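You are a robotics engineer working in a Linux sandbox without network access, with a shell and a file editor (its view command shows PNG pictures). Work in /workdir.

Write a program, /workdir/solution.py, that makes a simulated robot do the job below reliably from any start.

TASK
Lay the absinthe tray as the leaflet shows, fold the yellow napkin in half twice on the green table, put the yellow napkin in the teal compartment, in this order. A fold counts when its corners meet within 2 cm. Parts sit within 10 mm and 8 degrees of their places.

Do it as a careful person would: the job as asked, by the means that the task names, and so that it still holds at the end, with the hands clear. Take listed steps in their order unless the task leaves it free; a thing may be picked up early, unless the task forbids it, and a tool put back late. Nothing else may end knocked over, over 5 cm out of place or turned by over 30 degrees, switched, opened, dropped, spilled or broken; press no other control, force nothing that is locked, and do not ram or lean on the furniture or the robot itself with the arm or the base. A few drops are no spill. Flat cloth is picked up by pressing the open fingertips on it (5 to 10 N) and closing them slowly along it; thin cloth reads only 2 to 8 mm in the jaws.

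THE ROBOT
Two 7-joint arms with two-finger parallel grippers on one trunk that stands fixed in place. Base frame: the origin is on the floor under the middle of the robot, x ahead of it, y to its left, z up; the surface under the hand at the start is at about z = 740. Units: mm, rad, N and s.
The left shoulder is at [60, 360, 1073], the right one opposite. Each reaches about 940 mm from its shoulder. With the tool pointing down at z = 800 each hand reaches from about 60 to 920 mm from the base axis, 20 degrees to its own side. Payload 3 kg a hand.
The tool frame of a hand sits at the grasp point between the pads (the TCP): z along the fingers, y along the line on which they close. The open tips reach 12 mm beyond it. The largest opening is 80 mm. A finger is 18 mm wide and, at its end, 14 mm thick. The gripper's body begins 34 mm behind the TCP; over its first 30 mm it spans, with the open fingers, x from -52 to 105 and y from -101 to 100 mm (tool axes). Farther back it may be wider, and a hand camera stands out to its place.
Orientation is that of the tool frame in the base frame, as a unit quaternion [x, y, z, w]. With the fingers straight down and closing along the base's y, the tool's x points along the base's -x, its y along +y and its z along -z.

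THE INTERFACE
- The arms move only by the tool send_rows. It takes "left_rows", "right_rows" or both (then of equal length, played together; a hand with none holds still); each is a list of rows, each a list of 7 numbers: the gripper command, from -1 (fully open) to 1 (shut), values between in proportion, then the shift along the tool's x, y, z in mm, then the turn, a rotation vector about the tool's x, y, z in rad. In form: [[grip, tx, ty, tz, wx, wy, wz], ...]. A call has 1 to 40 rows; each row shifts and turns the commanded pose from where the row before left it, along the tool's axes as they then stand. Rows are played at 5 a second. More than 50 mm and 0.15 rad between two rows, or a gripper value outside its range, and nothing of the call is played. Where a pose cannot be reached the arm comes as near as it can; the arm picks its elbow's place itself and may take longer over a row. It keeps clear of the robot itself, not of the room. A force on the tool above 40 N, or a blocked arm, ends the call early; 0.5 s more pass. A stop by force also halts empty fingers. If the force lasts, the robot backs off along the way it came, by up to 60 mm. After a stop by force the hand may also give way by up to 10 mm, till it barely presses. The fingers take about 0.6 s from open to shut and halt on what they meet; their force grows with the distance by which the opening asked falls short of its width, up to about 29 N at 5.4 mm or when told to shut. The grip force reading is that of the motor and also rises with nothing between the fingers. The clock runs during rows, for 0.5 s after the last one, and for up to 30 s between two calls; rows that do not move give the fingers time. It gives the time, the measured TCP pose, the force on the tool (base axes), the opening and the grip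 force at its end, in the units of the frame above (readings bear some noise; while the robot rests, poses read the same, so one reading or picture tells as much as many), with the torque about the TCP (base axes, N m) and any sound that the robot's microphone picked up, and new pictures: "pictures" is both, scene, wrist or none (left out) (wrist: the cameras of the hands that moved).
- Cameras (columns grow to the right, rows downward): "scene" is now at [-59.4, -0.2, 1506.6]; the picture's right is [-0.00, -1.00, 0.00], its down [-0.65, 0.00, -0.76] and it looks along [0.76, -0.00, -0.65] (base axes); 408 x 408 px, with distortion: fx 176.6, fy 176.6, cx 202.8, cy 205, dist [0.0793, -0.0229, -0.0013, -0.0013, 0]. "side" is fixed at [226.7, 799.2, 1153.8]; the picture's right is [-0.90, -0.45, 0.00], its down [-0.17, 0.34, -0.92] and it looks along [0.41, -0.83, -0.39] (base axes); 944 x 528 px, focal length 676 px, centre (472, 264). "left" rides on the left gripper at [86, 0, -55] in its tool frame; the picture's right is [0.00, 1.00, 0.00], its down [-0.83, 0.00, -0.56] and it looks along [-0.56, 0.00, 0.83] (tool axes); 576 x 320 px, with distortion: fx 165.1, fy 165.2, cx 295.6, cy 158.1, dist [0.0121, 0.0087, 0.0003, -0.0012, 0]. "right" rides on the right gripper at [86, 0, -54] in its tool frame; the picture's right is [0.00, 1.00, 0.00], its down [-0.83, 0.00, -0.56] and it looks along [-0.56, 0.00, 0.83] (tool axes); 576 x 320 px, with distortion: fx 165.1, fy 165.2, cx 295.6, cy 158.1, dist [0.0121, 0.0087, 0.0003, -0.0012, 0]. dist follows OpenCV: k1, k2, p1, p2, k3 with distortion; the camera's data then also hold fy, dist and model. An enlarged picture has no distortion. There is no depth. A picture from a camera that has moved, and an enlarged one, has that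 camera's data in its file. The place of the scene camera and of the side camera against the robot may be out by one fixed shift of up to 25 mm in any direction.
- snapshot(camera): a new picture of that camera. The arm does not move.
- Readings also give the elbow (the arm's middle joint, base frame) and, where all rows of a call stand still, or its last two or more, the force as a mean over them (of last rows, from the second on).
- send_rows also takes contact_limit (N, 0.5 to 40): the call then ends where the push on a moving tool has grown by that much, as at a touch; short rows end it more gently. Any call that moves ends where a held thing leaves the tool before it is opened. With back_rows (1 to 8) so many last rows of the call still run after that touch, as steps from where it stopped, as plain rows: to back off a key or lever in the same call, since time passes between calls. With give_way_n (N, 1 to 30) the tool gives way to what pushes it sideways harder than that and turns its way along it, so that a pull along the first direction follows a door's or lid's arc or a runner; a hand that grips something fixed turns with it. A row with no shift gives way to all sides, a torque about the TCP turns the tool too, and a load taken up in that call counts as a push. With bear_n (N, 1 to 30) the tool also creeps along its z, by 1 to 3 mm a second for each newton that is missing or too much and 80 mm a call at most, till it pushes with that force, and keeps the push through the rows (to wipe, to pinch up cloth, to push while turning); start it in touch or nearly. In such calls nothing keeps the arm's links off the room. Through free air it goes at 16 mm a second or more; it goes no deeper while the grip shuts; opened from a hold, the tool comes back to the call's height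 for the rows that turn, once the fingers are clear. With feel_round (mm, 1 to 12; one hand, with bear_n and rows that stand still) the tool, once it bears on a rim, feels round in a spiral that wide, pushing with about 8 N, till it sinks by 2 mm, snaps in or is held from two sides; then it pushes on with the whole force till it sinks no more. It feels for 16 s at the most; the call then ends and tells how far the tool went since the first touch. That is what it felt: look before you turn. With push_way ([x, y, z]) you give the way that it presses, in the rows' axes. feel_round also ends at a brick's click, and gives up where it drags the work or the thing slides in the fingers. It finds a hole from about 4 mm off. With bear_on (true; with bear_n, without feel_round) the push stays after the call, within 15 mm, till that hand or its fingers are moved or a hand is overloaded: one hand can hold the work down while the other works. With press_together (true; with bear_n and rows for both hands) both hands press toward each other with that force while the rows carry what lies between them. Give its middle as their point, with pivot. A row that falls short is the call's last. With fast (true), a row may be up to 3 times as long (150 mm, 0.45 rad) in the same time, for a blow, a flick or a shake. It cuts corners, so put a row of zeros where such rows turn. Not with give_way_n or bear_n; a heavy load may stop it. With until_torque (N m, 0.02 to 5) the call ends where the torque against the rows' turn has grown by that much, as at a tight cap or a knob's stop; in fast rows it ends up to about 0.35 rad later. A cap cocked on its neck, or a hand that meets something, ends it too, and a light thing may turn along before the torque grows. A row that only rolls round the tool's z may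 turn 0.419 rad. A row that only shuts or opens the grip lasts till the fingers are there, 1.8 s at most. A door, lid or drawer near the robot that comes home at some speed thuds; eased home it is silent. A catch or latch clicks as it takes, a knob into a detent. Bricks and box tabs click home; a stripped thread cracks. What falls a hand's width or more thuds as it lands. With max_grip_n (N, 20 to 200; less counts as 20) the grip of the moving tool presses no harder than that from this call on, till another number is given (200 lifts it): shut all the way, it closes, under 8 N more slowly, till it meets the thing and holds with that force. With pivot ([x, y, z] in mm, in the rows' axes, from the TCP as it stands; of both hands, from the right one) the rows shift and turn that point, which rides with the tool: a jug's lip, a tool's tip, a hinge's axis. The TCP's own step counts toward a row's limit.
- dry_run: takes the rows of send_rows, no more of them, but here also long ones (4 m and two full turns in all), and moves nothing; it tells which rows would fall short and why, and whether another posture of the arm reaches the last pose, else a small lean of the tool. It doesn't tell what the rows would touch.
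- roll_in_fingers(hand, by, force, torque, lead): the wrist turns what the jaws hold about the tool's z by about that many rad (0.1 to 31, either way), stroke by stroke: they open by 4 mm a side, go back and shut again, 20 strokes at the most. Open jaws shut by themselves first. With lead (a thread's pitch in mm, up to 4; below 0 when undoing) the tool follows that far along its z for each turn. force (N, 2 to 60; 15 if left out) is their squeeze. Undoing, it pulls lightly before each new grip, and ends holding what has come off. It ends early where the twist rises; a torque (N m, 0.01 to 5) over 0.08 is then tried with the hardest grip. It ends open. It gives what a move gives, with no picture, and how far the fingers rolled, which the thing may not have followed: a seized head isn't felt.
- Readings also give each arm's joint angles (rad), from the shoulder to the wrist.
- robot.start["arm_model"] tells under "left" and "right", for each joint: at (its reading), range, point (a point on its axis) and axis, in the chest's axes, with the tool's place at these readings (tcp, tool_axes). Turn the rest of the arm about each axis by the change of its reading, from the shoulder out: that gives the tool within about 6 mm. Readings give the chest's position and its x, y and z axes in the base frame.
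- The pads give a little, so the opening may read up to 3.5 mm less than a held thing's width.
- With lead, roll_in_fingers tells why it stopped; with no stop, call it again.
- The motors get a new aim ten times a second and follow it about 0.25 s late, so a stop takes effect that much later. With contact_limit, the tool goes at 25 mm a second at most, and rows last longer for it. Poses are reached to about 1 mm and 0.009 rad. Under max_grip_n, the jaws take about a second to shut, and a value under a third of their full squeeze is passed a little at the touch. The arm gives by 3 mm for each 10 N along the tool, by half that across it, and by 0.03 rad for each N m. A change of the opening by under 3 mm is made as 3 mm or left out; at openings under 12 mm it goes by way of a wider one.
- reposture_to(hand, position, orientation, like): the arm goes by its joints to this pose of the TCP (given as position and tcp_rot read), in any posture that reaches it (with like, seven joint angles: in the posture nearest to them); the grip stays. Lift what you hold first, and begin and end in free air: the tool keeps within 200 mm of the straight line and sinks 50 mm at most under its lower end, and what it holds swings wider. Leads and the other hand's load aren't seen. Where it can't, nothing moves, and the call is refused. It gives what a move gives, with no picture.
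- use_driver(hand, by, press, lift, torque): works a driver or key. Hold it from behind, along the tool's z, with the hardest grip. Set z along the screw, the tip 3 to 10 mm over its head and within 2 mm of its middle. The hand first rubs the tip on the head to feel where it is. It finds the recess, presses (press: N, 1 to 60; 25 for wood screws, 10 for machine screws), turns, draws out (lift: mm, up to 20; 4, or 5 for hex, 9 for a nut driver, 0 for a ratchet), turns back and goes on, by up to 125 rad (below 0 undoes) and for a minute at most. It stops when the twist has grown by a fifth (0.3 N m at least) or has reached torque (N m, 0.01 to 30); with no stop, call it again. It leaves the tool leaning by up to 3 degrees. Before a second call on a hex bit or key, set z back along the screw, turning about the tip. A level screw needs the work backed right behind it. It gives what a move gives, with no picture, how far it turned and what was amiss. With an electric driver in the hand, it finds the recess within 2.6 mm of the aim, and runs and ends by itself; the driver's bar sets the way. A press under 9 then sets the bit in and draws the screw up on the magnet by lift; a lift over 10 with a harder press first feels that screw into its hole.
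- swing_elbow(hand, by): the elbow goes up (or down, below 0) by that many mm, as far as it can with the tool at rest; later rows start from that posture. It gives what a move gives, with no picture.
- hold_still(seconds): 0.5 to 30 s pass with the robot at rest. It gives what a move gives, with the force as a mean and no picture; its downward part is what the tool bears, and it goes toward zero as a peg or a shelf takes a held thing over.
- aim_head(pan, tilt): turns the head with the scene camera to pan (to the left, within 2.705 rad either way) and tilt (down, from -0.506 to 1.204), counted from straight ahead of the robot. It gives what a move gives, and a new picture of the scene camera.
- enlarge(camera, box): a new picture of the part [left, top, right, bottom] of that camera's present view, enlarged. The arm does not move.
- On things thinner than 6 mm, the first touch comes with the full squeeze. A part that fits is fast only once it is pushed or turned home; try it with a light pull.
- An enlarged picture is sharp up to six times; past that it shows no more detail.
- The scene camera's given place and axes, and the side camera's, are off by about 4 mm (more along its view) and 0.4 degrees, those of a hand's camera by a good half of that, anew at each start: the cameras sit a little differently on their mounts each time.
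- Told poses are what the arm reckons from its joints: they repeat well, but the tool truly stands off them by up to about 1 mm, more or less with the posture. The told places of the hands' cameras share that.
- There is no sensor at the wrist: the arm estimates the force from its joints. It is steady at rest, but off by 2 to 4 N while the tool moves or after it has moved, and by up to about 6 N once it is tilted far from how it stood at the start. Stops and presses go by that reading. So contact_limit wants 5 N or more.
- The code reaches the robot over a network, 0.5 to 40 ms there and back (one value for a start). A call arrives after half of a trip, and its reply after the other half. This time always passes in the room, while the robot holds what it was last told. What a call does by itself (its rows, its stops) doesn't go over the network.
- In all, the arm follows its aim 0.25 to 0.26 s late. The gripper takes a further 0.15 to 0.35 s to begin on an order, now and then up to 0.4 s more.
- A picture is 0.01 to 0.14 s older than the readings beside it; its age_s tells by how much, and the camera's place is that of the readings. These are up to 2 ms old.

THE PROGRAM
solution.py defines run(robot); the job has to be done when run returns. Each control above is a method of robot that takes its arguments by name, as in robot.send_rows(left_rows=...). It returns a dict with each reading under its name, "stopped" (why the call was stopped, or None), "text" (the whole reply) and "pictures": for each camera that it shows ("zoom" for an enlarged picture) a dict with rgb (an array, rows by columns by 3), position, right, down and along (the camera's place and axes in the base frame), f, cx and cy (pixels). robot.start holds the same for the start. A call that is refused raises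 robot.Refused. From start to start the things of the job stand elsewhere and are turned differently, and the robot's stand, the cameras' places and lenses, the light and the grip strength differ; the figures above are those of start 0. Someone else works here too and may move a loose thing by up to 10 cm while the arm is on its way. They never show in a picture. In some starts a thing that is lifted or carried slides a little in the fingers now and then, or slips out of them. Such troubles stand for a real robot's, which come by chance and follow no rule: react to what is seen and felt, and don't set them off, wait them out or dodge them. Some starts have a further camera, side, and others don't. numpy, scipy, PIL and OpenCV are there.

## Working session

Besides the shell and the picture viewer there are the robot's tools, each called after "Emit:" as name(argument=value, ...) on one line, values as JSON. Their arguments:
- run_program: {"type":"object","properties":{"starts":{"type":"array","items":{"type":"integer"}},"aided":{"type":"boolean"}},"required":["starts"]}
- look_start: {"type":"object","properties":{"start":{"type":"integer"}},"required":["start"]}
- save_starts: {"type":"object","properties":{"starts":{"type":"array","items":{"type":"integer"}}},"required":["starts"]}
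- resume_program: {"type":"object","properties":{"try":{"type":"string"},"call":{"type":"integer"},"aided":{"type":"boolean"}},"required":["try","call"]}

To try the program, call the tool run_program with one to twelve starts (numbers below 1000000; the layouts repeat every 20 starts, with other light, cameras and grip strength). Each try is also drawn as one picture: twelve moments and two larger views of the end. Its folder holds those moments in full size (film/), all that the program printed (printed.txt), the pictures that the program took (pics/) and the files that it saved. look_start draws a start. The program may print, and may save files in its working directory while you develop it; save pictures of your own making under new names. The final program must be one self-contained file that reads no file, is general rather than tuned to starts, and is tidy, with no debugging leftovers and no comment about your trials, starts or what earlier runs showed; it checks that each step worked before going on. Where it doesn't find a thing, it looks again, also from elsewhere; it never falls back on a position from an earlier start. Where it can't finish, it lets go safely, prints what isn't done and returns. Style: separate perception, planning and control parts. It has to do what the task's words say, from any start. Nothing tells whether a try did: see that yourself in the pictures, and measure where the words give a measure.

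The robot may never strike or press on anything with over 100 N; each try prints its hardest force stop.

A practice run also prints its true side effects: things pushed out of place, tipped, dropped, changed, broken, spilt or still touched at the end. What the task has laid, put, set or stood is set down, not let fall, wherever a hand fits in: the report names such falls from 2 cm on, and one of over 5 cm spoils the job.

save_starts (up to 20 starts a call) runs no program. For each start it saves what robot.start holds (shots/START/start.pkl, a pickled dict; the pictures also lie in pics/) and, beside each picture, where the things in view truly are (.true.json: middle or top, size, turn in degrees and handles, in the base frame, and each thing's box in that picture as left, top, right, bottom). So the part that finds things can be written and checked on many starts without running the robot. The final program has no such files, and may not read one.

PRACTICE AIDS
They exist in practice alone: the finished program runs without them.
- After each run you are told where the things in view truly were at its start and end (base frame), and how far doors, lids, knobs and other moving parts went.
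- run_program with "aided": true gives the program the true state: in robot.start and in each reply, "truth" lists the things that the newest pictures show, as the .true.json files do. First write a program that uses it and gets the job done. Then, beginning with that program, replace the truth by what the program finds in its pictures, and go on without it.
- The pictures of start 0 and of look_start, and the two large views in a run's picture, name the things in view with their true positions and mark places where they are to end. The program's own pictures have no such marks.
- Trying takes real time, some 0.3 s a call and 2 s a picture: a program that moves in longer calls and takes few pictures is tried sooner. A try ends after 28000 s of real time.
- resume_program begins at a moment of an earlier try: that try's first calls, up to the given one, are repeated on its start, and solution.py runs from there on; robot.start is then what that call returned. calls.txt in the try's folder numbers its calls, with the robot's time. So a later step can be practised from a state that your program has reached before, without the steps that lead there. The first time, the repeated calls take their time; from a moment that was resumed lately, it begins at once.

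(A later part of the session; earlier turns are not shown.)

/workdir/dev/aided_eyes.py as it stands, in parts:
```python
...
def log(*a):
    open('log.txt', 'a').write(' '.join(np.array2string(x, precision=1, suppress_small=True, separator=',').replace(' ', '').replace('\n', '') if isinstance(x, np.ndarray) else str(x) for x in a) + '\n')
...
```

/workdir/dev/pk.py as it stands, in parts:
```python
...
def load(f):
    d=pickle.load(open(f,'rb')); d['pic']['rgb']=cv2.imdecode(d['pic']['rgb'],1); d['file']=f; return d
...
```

View /tmp/m1.png

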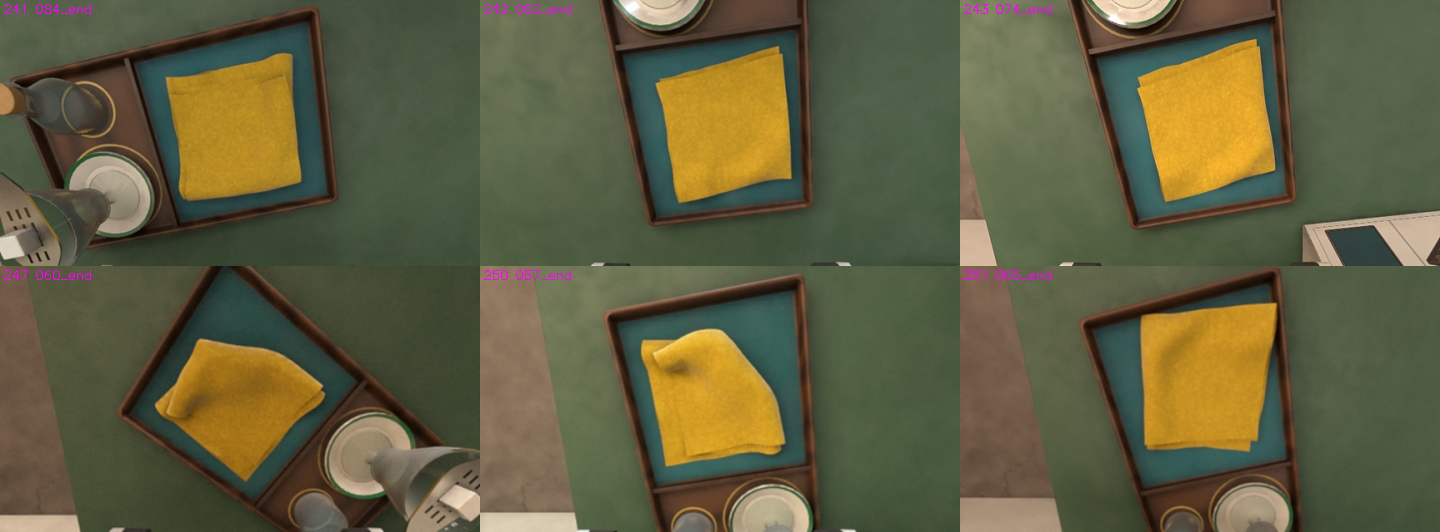

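View /tmp/m.png

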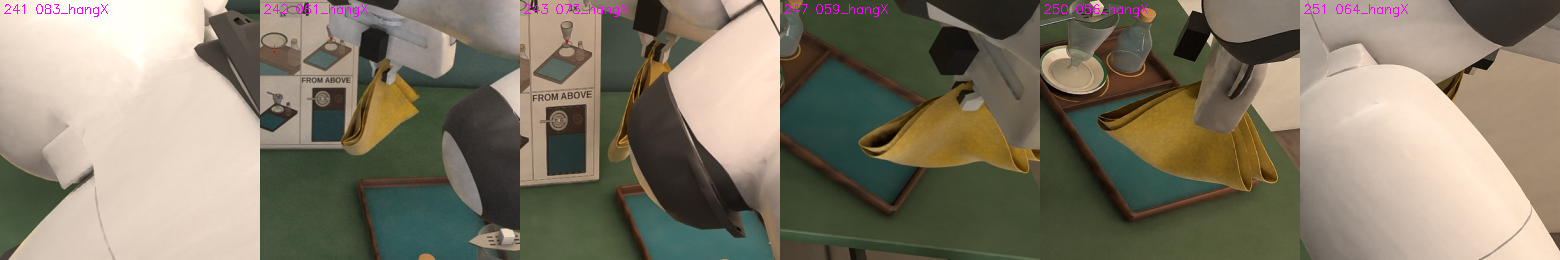

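```bash
cd /workdir; grep -l "delta" dev/e*.py | xargs; grep -n "delta" dev/e*.py | cut -c1-200 | head; grep -n "def air_lay2" -A22 dev/lib.py; grep -n "def peel" -A12 dev/lib.py; grep -n "def edge_clamp2" -A32 dev/lib.py; ls runs | sed 's/_start.*//' | uniq -c | awk '{printf "%s:%s ",$2,$1}'
```

```text
dev/e13.py dev/e30.py
dev/e13.py:3:    P=[(dict(slant=80),dict(F=8,near=10,far=28)),(dict(slant=80,delta=3),dict(F=8,near=10,far=28)),(dict(slant=40,delta=3),dict(F=12,near=12,far=28)),(dict(slant=0,delta=6),dict(F=12,near
dev/e30.py:5:    fold1r(d,[front+165,y],math.radians(-45),away=True,delta=[0,-3,-6][v%3]); home(d)
645:def air_lay2(d,centre,u,h='right',L=200,floor=746,drag=15,end=66):
646-    p,R=d.pose(h); y=R[:,1]; a=(math.atan2(u[1],u[0])-math.atan2(y[1],y[0])+math.pi/2)%math.pi-math.pi/2; R=Rz(a)@R
647-    e=np.r_[centre[:2],floor+14]+u*end
648-    d.path(h,[(e-u*(L-30+drag)+up*(L+30),R)],step=25,turn=0.08,quiet=True); d.still((h,),4); d.zoom('scene',d.pose(h)[0]-up*100,320)
649-    d.path(h,[(e-u*(L-30+drag)+up*(L-10),None),(e-u*L*.7+up*L*.75,None),(e-u*L*.25+up*L*.3,None),(e+up*8,None)],step=15,quiet=True); log(d,'down',V(math.pi/4),V(-math.pi/4))
650-    d.grip(h,36,3); d.path(h,[(e+u*12+up*20,None),(e+u*25+up*70,None)],step=10); home(d); log(d,'in',V(math.pi/4),V(-math.pi/4),P=np.round((np.array(d.T('napkin')['centre'])-centre)@np.array([u,np.cross(up,u)]).T).tolist()); d.zoom('scene',np.r_[centre[:2],746],260)
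651-def lay9(d,ho,hc,c,l,K,head,y0=0,roll=0,endz=8,slide=None):
652-    H=('left','right'); m=sum(d.pose(h)[0] for h in H)/2; m[2]=755.5
653-    pair_move(d,H,[(m-c*20+up*175,0)],step=15); d.still(H,2); nudge(d,{ho:-l*12,hc:l*12},12,rest=0,contact_limit=5)
654-    c2=V(head+math.pi/4); l2=V(head-math.pi/4); turn=head+math.pi/4-math.atan2(c[1],c[0])
655-    e=np.r_[K[:2],755.5]-l2*80; m2=e-c2*95+l2*y0*.5
656-    pt=lambda x,y,z: m2+c2*x+l2*y+up*z
657-    a=pt(-115,y0*.5,185); b=m-c*20+up*185
658-    pair_move(d,H,[(b+(a-b)*t,turn*t) for t in (.25,.5,.75,1)],step=20,turn=0.07); d.still(H,3); log(d,'hang0',c2,l2)
659-    P={h:d.pose(h) for h in H}; c0=sum(P[h][0] for h in H)/2; ax=np.cross(up,c2)
660-    keys=((-115,y0*.5,140,0),(-105,y0*.5,130,0),(-10,0,max(55,endz+15),.6),(50,-y0*.3,endz,1),(95,-y0*.5,endz,1))
661-    d.both({h:[(pt(x,y,z)+P[h][0]-c0,Rot.from_rotvec(ax*roll*k).as_matrix()@P[h][1]) for x,y,z,k in keys] for h in H},step=15,quiet=True)
662-    log(d,'lay',c2,l2); return c2,l2
663-def stroke(d,c,l,D,F,tag,h='right',inset=45):
664-    X=corners(d).mean(0); g=unit(c+l); p=X+g*inset; p[2]=741; R=tool(math.atan2(g[1],g[0])); d.g[h]=grip_for(14)
665-    d.path(h,[(p+up*80,R),(p+up*28,R)],step=30); nudge(d,{h:-up*5}); P=press(d,{h:F},756)
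666-    nudge(d,{h:D},6); log(d,tag+'a',c,l); nudge(d,{h:up*30},3,rest=0); log(d,tag,c,l,P=P[h])
667-def push_out2(d,front,over,h='right',w=44):
614:def peel(d,tau,side,h='right'):
615-    p=d.pose(h)[0]
616-    d.path(h,[(p+[3,0,30],None),(p+[40,0,110],edge_tool(tau*.55,side)),(p+[110,0,200],edge_tool(tau*.15,side)),(p+[150,0,250],edge_tool(0,side))],step=15,quiet=True); d.still((h,),3)
617-    log(d,'hangX',V(math.pi/4),V(-math.pi/4),P=d.last[h+'_opening']); d.zoom('scene',d.pose(h)[0]-up*100,320)
618-def air_lay(d,centre,u,h='right',L=200,floor=746,drag=15):
619-    """u: the way the held corner goes"""
620-    p,R=d.pose(h); y=R[:,1]; a=(math.atan2(u[1],u[0])-math.atan2(y[1],y[0])+math.pi/2)%math.pi-math.pi/2; R=Rz(a)@R
621-    e=np.r_[centre[:2],floor+14]+u*88
622-    d.path(h,[(e-u*(L-10+drag)+up*(L+40),R)],step=25,turn=0.08,quiet=True); d.still((h,),4); d.zoom('scene',d.pose(h)[0]-up*100,320)
623-    d.path(h,[(e-u*(L-10+drag)+up*(L+5),None),(e-u*L*.8+up*L*.82,None),(e-u*L*.3+up*L*.35,None),(e+up*8,None)],step=15,quiet=True); log(d,'down',V(math.pi/4),V(-math.pi/4))
624-    d.grip(h,40,3); d.go(h,e+u*8+up*70); home(d); log(d,'in',V(math.pi/4),V(-math.pi/4)); d.zoom('scene',np.r_[centre[:2],746],260)
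625-def push_out(d,front,over,h='right',w=56):
626-    tip,g=closed_tip(d,h); X=corners(d).mean(0); need=(X[0]-front+over)/g[0]; R=tool(math.atan2(g[1],g[0])); d.g[h]=grip_for(w)
630:def edge_clamp2(d,front,tau,h='right',side=-1,out=6,pics=True):
631-    C=corners(d); X=C.mean(0); R=edge_tool(tau,side); f=R[:,2]; n=np.array([math.cos(tau),0,math.sin(tau)])
632-    w=80 if tau<.6 else 64; deep=min(28,w*math.sin(tau)-9); e=front-C[:,0].min()
633-    tcp=lambda tip,w: tip-f*12+n*w/2
634-    s0=max(8,e+2-deep*math.tan(tau)); at=lambda s,z: np.array([front-s,X[1],z]); d.g[h]=grip_for(w)
635-    p0=tcp(at(s0,740-deep),w); back=max(0,e+10-s0)
636-    d.path(h,[(p0+[-back+30,0,160],edge_tool(tau/2,side)),(p0+[-back,0,50],R),(p0+[-back,0,0],R)],step=25); d.go(h,p0,step=8)
637-    look=lambda: d.zoom(h,[front-15,X[1],738],120) if pics else 0
638-    look(); rows=[]; p=p0; s1=max(out,s0-8)
639-    keys=np.array([[s0,740-deep,w],[s1,740-deep*.35,w],[out+2,741,w-10],[out,746,16],[out,746,0]])
640-    for a,b,N in zip(keys,keys[1:],(4,5,8,4)):
641-        for k in range(1,N+1):
642-            s,z,wk=a+(b-a)*k/N; q=tcp(at(s,z),max(wk,4)); rows.append([grip_for(wk),*map(float,R.T@(q-p)),0,0,0]); p=q
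643-    d.send({h:rows[:9]},quiet=True); look(); d.send({h:rows[9:]+[[1,0,0,0,0,0,0]]*3},quiet=True); d.g[h]=1; d.still((h,),2); look()
644-    log(d,'clamp',V(math.pi/4),V(-math.pi/4),P=d.last[h+'_opening'])
645-def air_lay2(d,centre,u,h='right',L=200,floor=746,drag=15,end=66):
646-    p,R=d.pose(h); y=R[:,1]; a=(math.atan2(u[1],u[0])-math.atan2(y[1],y[0])+math.pi/2)%math.pi-math.pi/2; R=Rz(a)@R
647-    e=np.r_[centre[:2],floor+14]+u*end
648-    d.path(h,[(e-u*(L-30+drag)+up*(L+30),R)],step=25,turn=0.08,quiet=True); d.still((h,),4); d.zoom('scene',d.pose(h)[0]-up*100,320)
649-    d.path(h,[(e-u*(L-30+drag)+up*(L-10),None),(e-u*L*.7+up*L*.75,None),(e-u*L*.25+up*L*.3,None),(e+up*8,None)],step=15,quiet=True); log(d,'down',V(math.pi/4),V(-math.pi/4))
650-    d.grip(h,36,3); d.path(h,[(e+u*12+up*20,None),(e+u*25+up*70,None)],step=10); home(d); log(d,'in',V(math.pi/4),V(-math.pi/4),P=np.round((np.array(d.T('napkin')['centre'])-centre)@np.array([u,np.cross(up,u)]).T).tolist()); d.zoom('scene',np.r_[centre[:2],746],260)
651-def lay9(d,ho,hc,c,l,K,head,y0=0,roll=0,endz=8,slide=None):
652-    H=('left','right'); m=sum(d.pose(h)[0] for h in H)/2; m[2]=755.5
653-    pair_move(d,H,[(m-c*20+up*175,0)],step=15); d.still(H,2); nudge(d,{ho:-l*12,hc:l*12},12,rest=0,contact_limit=5)
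654-    c2=V(head+math.pi/4); l2=V(head-math.pi/4); turn=head+math.pi/4-math.atan2(c[1],c[0])
655-    e=np.r_[K[:2],755.5]-l2*80; m2=e-c2*95+l2*y0*.5
656-    pt=lambda x,y,z: m2+c2*x+l2*y+up*z
657-    a=pt(-115,y0*.5,185); b=m-c*20+up*185
658-    pair_move(d,H,[(b+(a-b)*t,turn*t) for t in (.25,.5,.75,1)],step=20,turn=0.07); d.still(H,3); log(d,'hang0',c2,l2)
659-    P={h:d.pose(h) for h in H}; c0=sum(P[h][0] for h in H)/2; ax=np.cross(up,c2)
660-    keys=((-115,y0*.5,140,0),(-105,y0*.5,130,0),(-10,0,max(55,endz+15),.6),(50,-y0*.3,endz,1),(95,-y0*.5,endz,1))
661-    d.both({h:[(pt(x,y,z)+P[h][0]-c0,Rot.from_rotvec(ax*roll*k).as_matrix()@P[h][1]) for x,y,z,k in keys] for h in H},step=15,quiet=True)
662-    log(d,'lay',c2,l2); return c2,l2
002:1 003:1 004:1 005:1 006:2 007:3 008:6 009:4 010:4 011:1 012:1 013:1 014:4 015:1 016:1 017:8 018:4 019:4 020:4 021:4 022:12 023:6 024:2 025:12 026:1 027:1 028:1 029:12 030:12 031:12 032:6 033:1 034:1 035:1 036:1 037:1 038:1 039:1 040:1 041:1 042:1 043:1 044:1 045:12 046:1 047:1 048:1 049:12 050:12 051:6 052:4 053:1 054:9 055:12 056:1 057:6 058:1 059:12 060:4 
```

```bash
cd /workdir; cat dev/e30.py | cut -c1-220; for d in runs/*/; do if grep -q "delta=\[0,-3,-6\]" $d/solution.py 2>/dev/null; then echo $d $(grep -h "f1" $d/log.txt $d/printed.txt 2>/dev/null | head -1 | cut -c1-170); fi; done | head -30; grep -n "def grab5" -A28 dev/lib.py | cut -c1-260
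```

```text
def run(robot):
    d=Dev(robot); d.zoom('scene',[650,-150,740],700); H=('left','right')
    v=variant('e30'); P=dict(rise=25,wc=46,FC=3,atC=128,atO=3,FO=7,oc=-1)
    front=d.T('table')['top'][0]-350; y=d.T('napkin')['centre'][1]*0
    fold1r(d,[front+165,y],math.radians(-45),away=True,delta=[0,-3,-6][v%3]); home(d)
    log(d,'f1',V(math.pi/4),V(-math.pi/4),P=v)
    N='ABCDEF'; k=v//2%6
    lay5(d,*grab5(d,pics=False,**P),N[k:]+N[:k])
    dist,F=[(30,4),(40,8)][v%2]
    tip,g=closed_tip(d); n=np.cross(up,g); log(d,'start',g,n)
    P=pinch_at(d,tip-g*dist,n,80,F,753,cam=-g)
    log(d,'clamp',g,n,P=P); air5(d,g,205-dist)
runs/045_start1/
runs/045_start10/
runs/045_start104/
runs/045_start19/
runs/045_start24/
runs/045_start3/
runs/045_start39/
runs/045_start4/
runs/045_start44/
runs/045_start59/
runs/045_start64/
runs/045_start84/
307:def grab5(d,atO=-1,atC=116,FO=3.5,FC=2.5,w=60,wc=44,po=15,pc=15,speed=4,shift=0,oc=-2,rise=0,mode='ridge',pics=True):
308-    H=('left','right')
309-    C=corners(d); NL,NR,FR,FL=C
310-    c=unit(NL+FL-NR-FR); c[2]=0; l=np.cross(up,c); M=C.mean(0); M[2]=741
311-    l*=np.sign((np.array(d.T('napkin')['centre'])-M)@l)
312-    ho,hc=('right','left') if l[1]>0 else ('left','right')
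313-    Ro=tool(math.atan2(l[1],l[0]),math.radians(po)); Rc=tool(math.atan2(-l[1],-l[0]),math.radians(pc))
314-    d.g[ho]=grip_for(w); d.g[hc]=grip_for(wc)
315-    co=M+l*atO+c*oc; cc=M+l*atC+c*(oc+shift); hi=0 if mode=='both' else 22
316-    d.both({ho:[(co+up*150-l*100,Ro),(co+up*60,Ro)],hc:[(cc+up*150+l*100,Rc),(cc+up*(60+hi),Rc)]})
317-    d.both({ho:[(co+up*24,Ro)],hc:[(cc+up*(24+hi),Rc)]},step=25); nudge(d,{h:-up*5 for h in H})
318-    def look():
319-        if pics: d.zoom(ho,co,90); d.zoom(hc,cc,90)
320-    if mode=='both':
321-        P=press(d,{ho:FO,hc:FC},755.2); look(); shut(d,H,speed); nudge(d,{ho:up*FO/2,hc:up*FC/2},rest=0)
322-    else:
323-        P=press(d,{ho:FO},755.2); shut(d,(ho,),speed)
324-        nudge(d,{ho:up*(FO/2+rise)},3); nudge(d,{hc:-up*hi},2); look()
325-        P.update(press(d,{hc:FC},755.6)); shut(d,(hc,),speed); nudge(d,{hc:up*FC/2},rest=0)
326-    look()
327-    LOG.append(dict(tag='shut',C=[rel([p],q,c,l)[0] for p,q in zip(corners(d),C)],S=0,o=[d.last[ho+'_opening'],d.last[hc+'_opening']],press=P))
328-    z=d.pose(hc)[0][2]+max(rise,12); d.both({ho:[([*co[:2],z],Ro)],hc:[([*cc[:2],z],Rc)]},step=10,quiet=True)
329-    return ho,hc,c,l
330-def lay3(d,ho,hc,c,l,dirs=(1,),taut=3):
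331-    H=('left','right'); m=sum(d.pose(h)[0] for h in H)/2; m[2]=755.5
332-    for k,s in enumerate(dirs):
333-        u=c*s; a,b=110,100
334-        pair_move(d,H,[(m+up*175-u*a/2,0),(m+up*175-u*a,0)],step=15)
335-        if k==0:
```

```bash
cd /workdir; ls runs/045_start1; cat dev/logs.py | head -20; python3 - <<'E'
import glob,json,os
for d in sorted(glob.glob('runs/045_*')):
    for f in glob.glob(d+'/*.json'):
        L=json.load(open(f)); 
        a=[l for l in L if l['tag']=='f1'][0]
        print(d[-9:],[0,-3,-6][a['P']%3],a['C'],[(l['tag'],round(l['S'])) for l in L if l['tag'] not in('f1','shut')][:9])
E
```

```text
calls.txt
film
film.png
log.json
pics
printed.txt
solution.py
#!/usr/bin/env python3
import sys,glob,json
skip=sys.argv[2].split(',') if len(sys.argv)>2 else []
for f in sorted(glob.glob('/workdir/runs/%s*/log.json'%sys.argv[1])):
    L=json.load(open(f)); print(f.split('/')[-2],[e['P'] for e in L if 'P' in e])
    for e in L:
        if e['tag'] in skip or 'C' not in e: continue
        z=e['tag'].startswith('hang')
        print('  %-7s'%e['tag'],' '.join('%d,%d'%(round(q[0]),round(q[1]))+(',%d'%q[2] if z else '') for q in e['C']),'S%d'%e['S'] if e['S'] else (e['o'],[v[1] for v in e.get('press',{}).values()]))Traceback (most recent call last):
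  File "<stdin>", line 6, in <module>
KeyError: 'S'
```

```bash
cd /workdir; python3 - <<'E'
import glob,json,os
R=[]
for d in sorted(glob.glob('runs/045_*')):
    L=json.load(open(d+'/log.json')); 
    a=[l for l in L if l['tag']=='f1'][0]
    R.append(([0,-3,-6][a['P']%3],d[-9:],[[round(x) for x in q[:2]] for q in a['C']],[(l['tag'],round(l['S'])) for l in L if l['tag'] not in('f1','shut') and 'S' in l and not l['tag'].startswith('hang')][:6]))
for r in sorted(R): print(*r)
E
```

```text
-6 45_start1 [[154, -5], [-148, 0], [-154, 3], [148, 3]] [('layB', 18), ('layC', 21), ('layD', 10), ('layE', 17), ('layF', 11), ('layA', 9)]
-6 45_start4 [[155, -9], [-148, 3], [-153, 8], [146, -2]] [('layE', 14), ('layF', 17), ('layA', 22), ('layB', 20), ('layC', 18), ('layD', 15)]
-6 5_start39 [[155, -8], [-148, 2], [-154, 7], [147, -1]] [('layC', 12), ('layD', 12), ('layE', 15), ('layF', 18), ('layA', 34), ('layB', 25)]
-6 5_start84 [[155, -7], [-148, 2], [-152, 8], [145, -3]] [('layF', 27), ('layA', 20), ('layB', 18), ('layC', 14), ('layD', 16), ('layE', 14)]
-3 5_start10 [[154, -10], [-145, -10], [-151, -6], [141, 26]] [('layC', 21), ('layD', 23), ('layE', 20), ('layF', 20), ('layA', 21), ('layB', 23)]
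-3 5_start24 [[153, -7], [-149, 2], [-153, 3], [149, 2]] [('layF', 14), ('layA', 15), ('layB', 25), ('layC', 22), ('layD', 16), ('layE', 23)]
-3 5_start44 [[154, -7], [-150, 2], [-153, 4], [149, 2]] [('layD', 17), ('layE', 30), ('layF', 14), ('layA', 10), ('layB', 10), ('layC', 10)]
-3 5_start64 [[155, -6], [-148, 0], [-153, 7], [146, -1]] [('layA', 12), ('layB', 16), ('layC', 17), ('layD', 18), ('layE', 34), ('layF', 20)]
0 45_start3 [[155, -7], [-148, 1], [-152, 8], [145, -2]] [('layB', 18), ('layC', 23), ('layD', 19), ('layE', 32), ('layF', 18), ('layA', 37)]
0 5_start19 [[154, -6], [-149, -1], [-152, 4], [147, 2]] [('layE', 33), ('layF', 22), ('layA', 27), ('layB', 23), ('layC', 22), ('layD', 23)]
0 5_start59 [[154, -7], [-149, 2], [-153, 4], [148, 2]] [('layA', 14), ('layB', 16), ('layC', 23), ('layD', 15), ('layE', 33), ('layF', 25)]
0 _start104 [[154, -7], [-148, 1], [-152, 5], [146, 1]] [('layD', 16), ('layE', 13), ('layF', 14), ('layA', 14), ('layB', 14), ('layC', 15)]
```

```bash
cd /workdir; grep -n "shift\|oc=" dev/e*.py | cut -c1-330 | head -14; for r in 029 030 031; do echo $r; tail -12 runs/${r}_start*/solution.py | grep -m2 "shift\|oc=" | cut -c1-100; done; grep -n "def lay[4-8]" -A14 dev/lib.py | grep -i "def \|'A'\|A=\|y0\|dict" | cut -c1-330
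```

```text
dev/e16.py:3:    P=[dict(shift=0),dict(shift=6),dict(shift=-6),dict(shift=0,F=6)]
dev/e17.py:3:    P=[{},dict(oc=-4),dict(atC=128),dict(atC=106,po=19,pc=19),dict(wc=48),dict(wc=72),dict(order=1),dict(order=2),dict(atO=2),dict(atO=9),dict(F=10),dict(speed=2)]
dev/e18.py:3:    v=variant('e18'); P=[dict(atO=3,shift=3),dict(atO=3,shift=0),dict(atO=3,shift=3,oc=-4),dict(atO=3,shift=0,oc=-4)][v%4]
dev/e24.py:3:    v=variant('e24'); P=dict(rise=25,wc=46,FC=3,atC=[128,136][v%2],atO=3,FO=7,oc=-5); G=[(35,4),(50,4),(35,8),(50,8),(35,6,10,25),(35,6,10,0,0)][v//2]
dev/e25.py:3:    v=variant('e25'); P=dict(rise=25,wc=46,FC=3,atC=128,atO=3,FO=7,oc=-1)
dev/e28.py:6:        log(d,'clamp',u,np.cross(up,u),P=P); air4(d,u,L,F=10,shift=[50,10,0][k])
dev/e30.py:3:    v=variant('e30'); P=dict(rise=25,wc=46,FC=3,atC=128,atO=3,FO=7,oc=-1)
dev/e33.py:3:    v=variant('e33'); P=dict(rise=25,wc=46,FC=3,atC=128,atO=3,FO=7,oc=-1)
dev/e34.py:3:    v=variant('e34'); P=dict(rise=25,wc=46,FC=3,atC=128,atO=3,FO=7,oc=-1)
dev/e35.py:3:    v=variant('e35'); P=dict(rise=25,wc=46,FC=3,atC=128,atO=3,FO=7,oc=-1)
dev/e37.py:3:    v=variant('e37'); P=dict(rise=25,wc=46,FC=3,atC=128,atO=3,FO=7,oc=-1)
dev/e38.py:3:    v=variant('e38'); P=dict(rise=25,wc=46,FC=3,atC=128,atO=3,FO=7,oc=-1)
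029
030
031
341:def lay4(d,ho,hc,c,l,a=110,b=100):
352-def regrip(d,dist,w,F=3):
503:def lay5(d,ho,hc,c,l,names,free=True):
504-    H=('left','right'); m=sum(d.pose(h)[0] for h in H)/2; m[2]=755.5; u=c; a=115
516-def side_tip(d,sgn,h='right'):
531:def lay6(d,ho,hc,c,l,ys,hang=True):
533-    def mv(*pts,step=15): pair_move(d,H,[(m+c*x+l*y+up*z,0) for x,y,z in pts],step=step,quiet=True)
534-    for k,y0 in enumerate(ys):
537-            nudge(d,{ho:-l*12,hc:l*12},12,rest=0,contact_limit=5); mv((-115,y0*.5,180))
538-        else: mv((0,0,100),(-60,y0*.5,185),(-115,y0*.5,185),step=25)
541-        mv((-115,y0*.5,140),(-105,y0*.5,130),(-10,0,55),(50,-y0*.3,8),(95,-y0*.5,8)); log(d,'lay%d_%d'%(k,y0),c,l)
545-def relog(c,l,u,tags):
551:def lay7(d,ho,hc,c,l,K,head,y0=45):
556-    e=np.r_[K[:2],755.5]-l2*80; m2=e-c2*95+l2*y0*.5
558-    a=pt(-115,y0*.5,185); b=m-c*20+up*185
560-    pair_move(d,H,[(pt(*q),0) for q in ((-115,y0*.5,140),(-105,y0*.5,130),(-10,0,55),(50,-y0*.3,8),(95,-y0*.5,8))],step=15,quiet=True)
564-def drag2(d,g,wall,u,end,lift,L=120,h='right'):
579:def lay8(d,ho,hc,c,l,K,head,y0=45):
584-    e=np.r_[K[:2],755.5]-l2*80; m2=e-c2*95+l2*y0*.5
586-    a=pt(-115,y0*.5,185); b=m-c*20+up*185
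588-    pair_move(d,H,[(pt(*q),0) for q in ((-115,y0*.5,140),(-105,y0*.5,130),(-10,0,55),(50,-y0*.3,8),(95,-y0*.5,8))],step=15,quiet=True)
590-def let_go(d,c,l):
593-def overhang(d,c,l,front,over):tail: option used in invalid context -- 1
tail: option used in invalid context -- 1
tail: option used in invalid context -- 1
```

```bash
cd /workdir; python3 - <<'E'
import glob,json
for r in ('050','051','052','054','055'):
  for d in sorted(glob.glob('runs/%s_*'%r)):
    try: L=json.load(open(d+'/log.json'))
    except: continue
    src=open(d+'/solution.py').read()
    print(d[5:],' '.join('%s:%d'%(l['tag'],l['S']) for l in L if l.get('S') and l['tag'] not in('f1',))[:170])
E
```

```text
050_start104 hang0:23 free:18 clamp:14 drag0:15 drag1:16 drag2:17 in:16
050_start124 hang0:21 free:11 clamp:14 drag0:15 drag1:15 drag2:17 in:17
050_start144 hang0:20 free:10 clamp:11 drag0:12 drag1:12 drag2:15 in:15
050_start164 hang0:17 free:11 clamp:11 drag0:11 drag1:12 drag2:13 in:14
050_start184 hang0:16 free:16 clamp:18 drag0:20 drag1:25 drag2:29 in:28
050_start204 hang0:17 free:11 clamp:7 drag0:10 drag1:14 drag2:15 in:15
050_start224 hang0:15 free:13 clamp:14 drag0:14 drag1:23 drag2:23 in:23
050_start24 hang0:17 free:9 clamp:8 drag0:9 drag1:21 drag2:25 in:25
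050_start4 hang0:19 free:17 clamp:14 drag0:14 drag1:25 drag2:28 in:28
050_start44 hang0:21 free:11 clamp:10 drag0:10 drag1:23 drag2:26 in:26
050_start64 hang0:16 free:10 clamp:10 drag0:11 drag1:20 drag2:23 in:21
050_start84 hang0:15 free:10 clamp:8 drag0:16 drag1:19 drag2:23 in:23
052_start24 lay:15 free:14 clamp:14 hangX:14 down:13 in:11
052_start4 lay:14 free:15 clamp:15 hangX:15 down:15 in:15
052_start44 lay:32 free:32 clamp:32 hangX:32 down:32 in:32
052_start64 lay:11 free:11 clamp:14 hangX:13 down:14 in:19
054_start104 lay:11 free:12 push:11 clamp:13 hangX:12 down:12 in:18
054_start124 lay:22 free:22 push:24 clamp:22 hangX:21 down:21 in:16
054_start144 lay:14 free:14 push:15 clamp:22 hangX:289 down:187 in:194
054_start164 lay:14 free:14 push:14 clamp:24 hangX:290 down:100 in:113
054_start24 lay:25 free:26 push:26 clamp:25 hangX:293 down:85 in:95
054_start4 lay:13 free:13 push:13 clamp:17 hangX:17 down:16 in:17
054_start44 lay:17 free:16 push:16 clamp:20 hangX:290 down:187 in:192
054_start64 lay:23 free:24 push:24 clamp:24 hangX:292 down:90 in:112
054_start84 lay:20 free:20 push:20 clamp:23 hangX:293 down:191 in:199
055_start104 hang0:17 lay:16 free:17 push:16 clamp:15 hangX:15 down:16 in:26
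055_start124 hang0:20 lay:14 free:13 stra:14 str:14 push:13 clamp:19 hangX:18 down:18 in:14
055_start144 hang0:17 lay:15 free:18 push:17 clamp:21 hangX:21 down:23 in:20
055_start164 hang0:15 lay:12 free:12 push:12 clamp:15 hangX:14 down:15 in:14
055_start184 hang0:17 lay:10 free:11 stra:10 str:10 push:11 clamp:11 hangX:11 down:12 in:12
055_start204 hang0:17 lay:10 free:10 stra:11 str:10 push:10 clamp:22 hangX:20 down:22 in:13
055_start224 hang0:16 lay:15 free:16 push:16 clamp:21 hangX:19 down:21 in:20
055_start24 hang0:17 lay:14 free:14 stra:14 str:14 push:13 clamp:15 hangX:14 down:15 in:15
055_start4 hang0:19 lay:16 free:16 push:16 clamp:27 hangX:27 down:28 in:18
055_start44 hang0:34 lay:44 free:44 stra:45 str:45 push:44 clamp:45 hangX:45 down:39 in:42
055_start64 hang0:19 lay:17 free:17 stra:16 str:17 push:17 clamp:24 hangX:24 down:25 in:21
055_start84 hang0:16 lay:15 free:15 push:15 clamp:15 hangX:16 down:15 in:16
```

```bash
cd /workdir; python3 dev/logs.py 055 push,hangX,stra,str,lay | cut -c1-150; python3 dev/logs.py 052 push,hangX,down,clamp,lay| cut -c1-150
```

```text
055_start104 [11, [[2.0, 3.0, 3.0], [182.0, 144.0, 114.0], 211], [[89, 27, 5, 1], [-36.0, -0.0, 1.0]], 4.2, 3.3, [19.0, 29.0]]
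  f1      154,-7 -148,3 -152,6 146,-2 S306
  shut    -29,-17 28,-3 28,-4 -31,-15 ([3.5, 3.9], [7.9, 2.8])
  hang0   5,-8,-2 -6,1,2 -2,8,0 3,-1,-1 S17
  free    4,-8 -1,-2 -2,8 0,2 S17
  clamp   5,-6 1,-2 -4,6 -1,3 S15
  down    9,1 1,2 -6,-2 -4,-2 S16
  in      17,-2 -3,4 -10,0 -4,-1 S26
055_start124 [1, [756.6, 2.7], [[1.0, 1.0, 1.0], [183.0, 152.0, 117.0], 212], [[104, 24, 1], [-34.0, 0.0, 1.0]], 3.2, 3.2, [15.0, 4.0]]
  f1      153,-6 -149,0 -152,3 148,3 S305
  shut    -29,-14 29,-5 30,-8 -30,-14 ([3.6, 2.9], [10.3, 3.9])
  hang0   7,-8,0 -7,4,2 -5,8,-1 6,-4,-1 S20
  free    8,-5 -4,-2 -4,2 0,5 S13
  clamp   8,-4 -3,-1 -3,2 -1,4 S19
  down    8,1 -4,1 -2,-1 -3,-1 S18
  in      10,3 -3,-3 -4,0 -3,0 S14
055_start144 [10, [[-3.0, -1.0, 1.0], [176.0, 139.0, 103.0], 207], [[80, 17, 0], [-36.0, 0.0, 1.0]], 4.5, 3.6, [16.0, -1.0]]
  f1      154,-8 -149,2 -152,6 147,0 S305
  shut    -27,-13 29,-7 30,-9 -29,-14 ([3.4, 3.4], [8.9, 3.8])
  hang0   5,-7,0 -7,4,0 -3,4,0 5,-1,0 S17
  free    9,-7 -7,1 -4,3 2,4 S18
  clamp   9,-7 -6,2 -3,2 -1,3 S21
  down    13,2 -6,0 -4,-1 -3,-2 S23
  in      12,4 -7,-3 -4,-1 -1,1 S20
055_start164 [7, [[-3.0, -2.0, 1.0], [178.0, 144.0, 109.0], 210], [[98, 20, -1], [-36.0, 0.0, 1.0]], 4.6, 3.4, [16.0, 10.0]]
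  f1      154,-6 -148,1 -153,5 147,1 S307
  shut    -29,-18 28,-2 30,-5 -31,-16 ([3.4, 2.7], [7.2, 6.7])
  hang0   4,-7,0 -7,4,0 -1,6,0 4,-3,-1 S15
  free    5,-6 -4,-1 -1,5 0,3 S12
  clamp   6,-6 -2,0 -2,4 -2,2 S15
  down    9,1 -4,1 -4,-1 -1,-1 S15
  in      10,0 -2,-1 -5,2 -2,-1 S14
055_start184 [5, [755.7, 6.1], [[1.0, 2.0, 3.0], [185.0, 151.0, 116.0], 213], [[101, 30, 2], [-25.0, -2.0, 1.0]], 3.4, 3.1, [3.0, -7.0]]
  f1      154,-7 -148,2 -153,6 146,0 S307
  shut    -29,-14 30,-6 32,-10 -29,-13 ([3.7, 2.8], [7.5, 3.6])
  hang0   5,-8,0 -8,3,1 -2,7,0 5,-2,0 S17
  free    6,-4 -2,-2 -3,3 -1,3 S11
  clamp   5,-6 -3,-2 -2,4 0,4 S11
  down    8,1 -1,0 -4,-1 -2,0 S12
  in      8,-2 -1,2 -4,0 -2,0 S12
055_start204 [0, [755.8, 3.6], [[-5.0, 0.0, 1.0], [169.0, 126.0, 92.0], 201], [[103, 13, 1], [-35.0, 0.0, 1.0]], 3.2, 3.2, [8.0, 10.0]]
  f1      154,-6 -149,1 -154,3 149,2 S307
  shut    -29,-14 30,-7 32,-9 -32,-15 ([3.6, 2.7], [8.1, 4.6])
  hang0   7,-5,0 -8,4,0 -5,4,0 6,-3,0 S17
  free    5,-4 -5,-1 -2,0 2,4 S10
  clamp   8,-4 -2,-1 -4,2 -2,4 S22
  down    9,2 -1,0 -3,0 -4,-1 S22
  in      6,6 1,-2 0,-4 -7,0 S13
055_start224 [3, [[-5.0, -2.0, 0.0], [185.0, 149.0, 112.0], 211], [[95, 23, -1], [-36.0, 0.0, 2.0]], 3.2, 3.0, [14.0, 13.0]]
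  f1      154,-7 -149,1 -153,4 148,2 S307
  shut    -28,-13 31,-10 33,-12 -29,-13 ([3.8, 3.5], [7.8, 0.5])
  hang0   4,-7,-1 -8,3,2 0,5,0 4,-1,-1 S16
  free    7,-8 -5,2 -2,4 0,2 S16
  clamp   9,-6 -3,0 -3,2 -3,4 S21
  down    11,2 -4,0 -4,-1 -4,-1 S21
  in      10,4 -5,0 -3,0 -2,-4 S20
055_start24 [4, [755.3, 5.5], [[8.0, 6.0, 3.0], [141.0, 112.0, 84.0], 199], [[102, 10, 1], [-35.0, 0.0, 1.0]], 3.5, 3.1, [17.0, 18.0]]
  f1      154,-6 -149,2 -154,4 148,0 S307
  shut    -30,-15 28,-5 32,-9 -31,-13 ([3.9, 2.7], [6.6, 2.7])
  hang0   6,-7,0 -6,6,1 -6,6,0 6,-5,-1 S17
  free    7,-6 -4,-2 -3,4 0,3 S14
  clamp   7,-3 -1,-2 -4,3 -3,2 S15
  down    8,1 0,2 -7,-1 -1,-1 S15
  in      8,2 -2,0 -6,-1 0,-2 S15
055_start4 [6, [[-5.0, -7.0, -5.0], [180.0, 152.0, 117.0], 209], [[98, 22, -1], [-36.0, 0.0, 2.0]], 3.2, 3.1, [19.0, 0.0]]
  f1      153,-8 -149,2 -152,5 148,0 S305
  shut    -29,-16 29,-6 30,-8 -33,-16 ([3.4, 2.5], [7.2, 4.0])
  hang0   7,-7,0 -9,3,1 -5,8,0 7,-3,-1 S19
  free    6,-8 -6,2 -3,4 2,1 S16
  clamp   10,-6 -5,1 -5,2 0,2 S27
  down    12,2 -7,0 -5,-1 0,-1 S28
  in      11,6 -5,-3 -5,-2 -1,0 S18
055_start44 [8, [756.3, 3.2], [[-6.0, -11.0, -14.0], [172.0, 139.0, 112.0], 187], [[100, 43, 1], [-35.0, 0.0, -1.0]], 3.8, 3.2, [24.0, 9.0]]
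  f1      154,-7 -148,1 -152,6 146,1 S305
  shut    -27,-15 26,0 28,-3 -29,-16 ([4.3, 1.7], [9.6, 2.3])
  hang0   11,-13,0 -11,4,4 -11,13,-2 11,-3,-2 S34
  free    19,-9 -14,-4 -22,9 18,4 S44
  clamp   20,-9 -14,-1 -22,7 16,3 S45
  down    17,7 -15,5 -8,-18 6,5 S39
  in      18,6 0,4 -18,-8 -1,-1 S42
055_start64 [9, [755.9, 2.5], [[-4.0, -5.0, -4.0], [175.0, 141.0, 110.0], 207], [[86, 21, -1], [-37.0, 0.0, 0.0]], 3.0, 2.7, [10.0, -3.0]]
  f1      154,-6 -149,0 -152,5 147,2 S306
  shut    -30,-18 26,0 27,-4 -34,-18 ([3.0, 2.7], [7.0, 3.3])
  hang0   6,-8,0 -9,2,2 -3,9,0 6,-3,0 S19
  free    8,-6 -5,-3 -5,6 3,3 S17
  clamp   9,-6 -3,-1 -6,4 0,3 S24
  down    12,2 -3,1 -8,-3 -1,-1 S25
  in      12,5 -4,-5 -8,-3 -1,2 S21
055_start84 [2, [[-6.0, -7.0, -4.0], [186.0, 156.0, 117.0], 209], [[98, 25, 1], [-34.0, 0.0, 2.0]], 3.6, 3.2, [15.0, 8.0]]
  f1      154,-6 -148,0 -152,4 147,2 S306
  shut    -31,-17 28,-5 31,-8 -31,-16 ([3.6, 2.9], [8.0, 4.7])
  hang0   5,-7,0 -9,2,1 -1,8,0 5,-2,0 S16
  free    6,-8 -5,1 -2,5 1,2 S15
  clamp   6,-7 -2,0 -3,6 0,2 S15
  down    9,2 -2,0 -6,-2 -1,0 S15
  in      10,0 -3,0 -6,1 -1,-2 S16
052_start24 [1, [[384, 736], [380, 740], [385, 741], [386, 736]], 7.0, 3.1]
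  f1      154,-6 -149,0 -152,5 147,1 S306
  shut    -32,-22 28,-2 28,-5 -32,-20 ([3.5, 2.7], [6.2, 5.0])
  free    7,-6 -5,-1 -2,4 0,4 S14
  in      6,0 -2,1 -4,2 0,-2 S11
052_start4 [2, [[393, 739], [389, 747], [393, 740], [395, 739]], 0.0, 0.0]
  f1      154,-8 -150,2 -153,4 149,2 S306
  shut    -27,-13 31,-8 33,-11 -33,-14 ([3.8, 2.5], [7.8, 2.6])
  free    7,-6 -5,0 -2,3 0,3 S15
  in      7,-6 -5,0 -2,3 0,3 S15
052_start44 [3, [[379, 738], [377, 738], [383, 739], [405, 741]], 0.0, 0.0]
  f1      154,-7 -148,0 -152,5 146,1 S306
  shut    -27,-13 28,-4 30,-7 -29,-13 ([2.9, 2.6], [8.1, 6.6])
  free    6,-16 -9,-4 -8,4 11,16 S32
  in      6,-16 -9,-4 -8,4 11,16 S32
052_start64 [0, [[394, 739], [384, 736], [394, 739], [395, 739]], 3.8, 3.0]
  f1      154,-6 -149,0 -152,5 147,2 S306
  shut    -32,-17 26,0 27,-4 -35,-17 ([3.0, 2.7], [7.0, 2.4])
  free    4,-1 -6,-4 0,3 3,2 S11
  in      11,-5 -5,-1 -6,2 0,4 S19
```

```bash
cd /workdir; ls; ls src dev; wc -l src/*; ls runs | tail -20
```

```text
dev
pics
runs
shots
solution.py
src
start0
dev:
aided_eyes.py
b_aided.sh
e1.py
e10.py
e11.py
e12.py
e13.py
e14.py
e15.py
e16.py
e17.py
e18.py
e19.py
e2.py
e20.py
e21.py
e22.py
e23.py
e24.py
e25.py
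e26.py
e27.py
e28.py
e29.py
e3.py
e30.py
e31.py
e32.py
e33.py
e34.py
e35.py
e36.py
e37.py
e38.py
e4.py
e5.py
e6.py
e7.py
e8.py
e9.py
f2.py
fake.py
fk.sh
h1.py
hand.py
k1.py
lib.py
logs.py
mont.py
off.py
p1.py
pk.py
plan_test.py
run.sh
stat.py
strip.py
tr.py
trace.py

src:
0_head.py
1_geometry.py
3_planning.py
3b_cloth_planning.py
4_control.py
5_task.py
6_cloth.py
   58 src/0_head.py
   98 src/1_geometry.py
  348 src/3_planning.py
  146 src/3b_cloth_planning.py
  106 src/4_control.py
  163 src/5_task.py
  206 src/6_cloth.py
 1125 total
057_start12
057_start2
057_start5
058_start0
059_start241
059_start242
059_start243
059_start245
059_start246
059_start247
059_start249
059_start250
059_start251
059_start252
059_start257
059_start259
060_start2
060_start3
060_start4
060_start5
```

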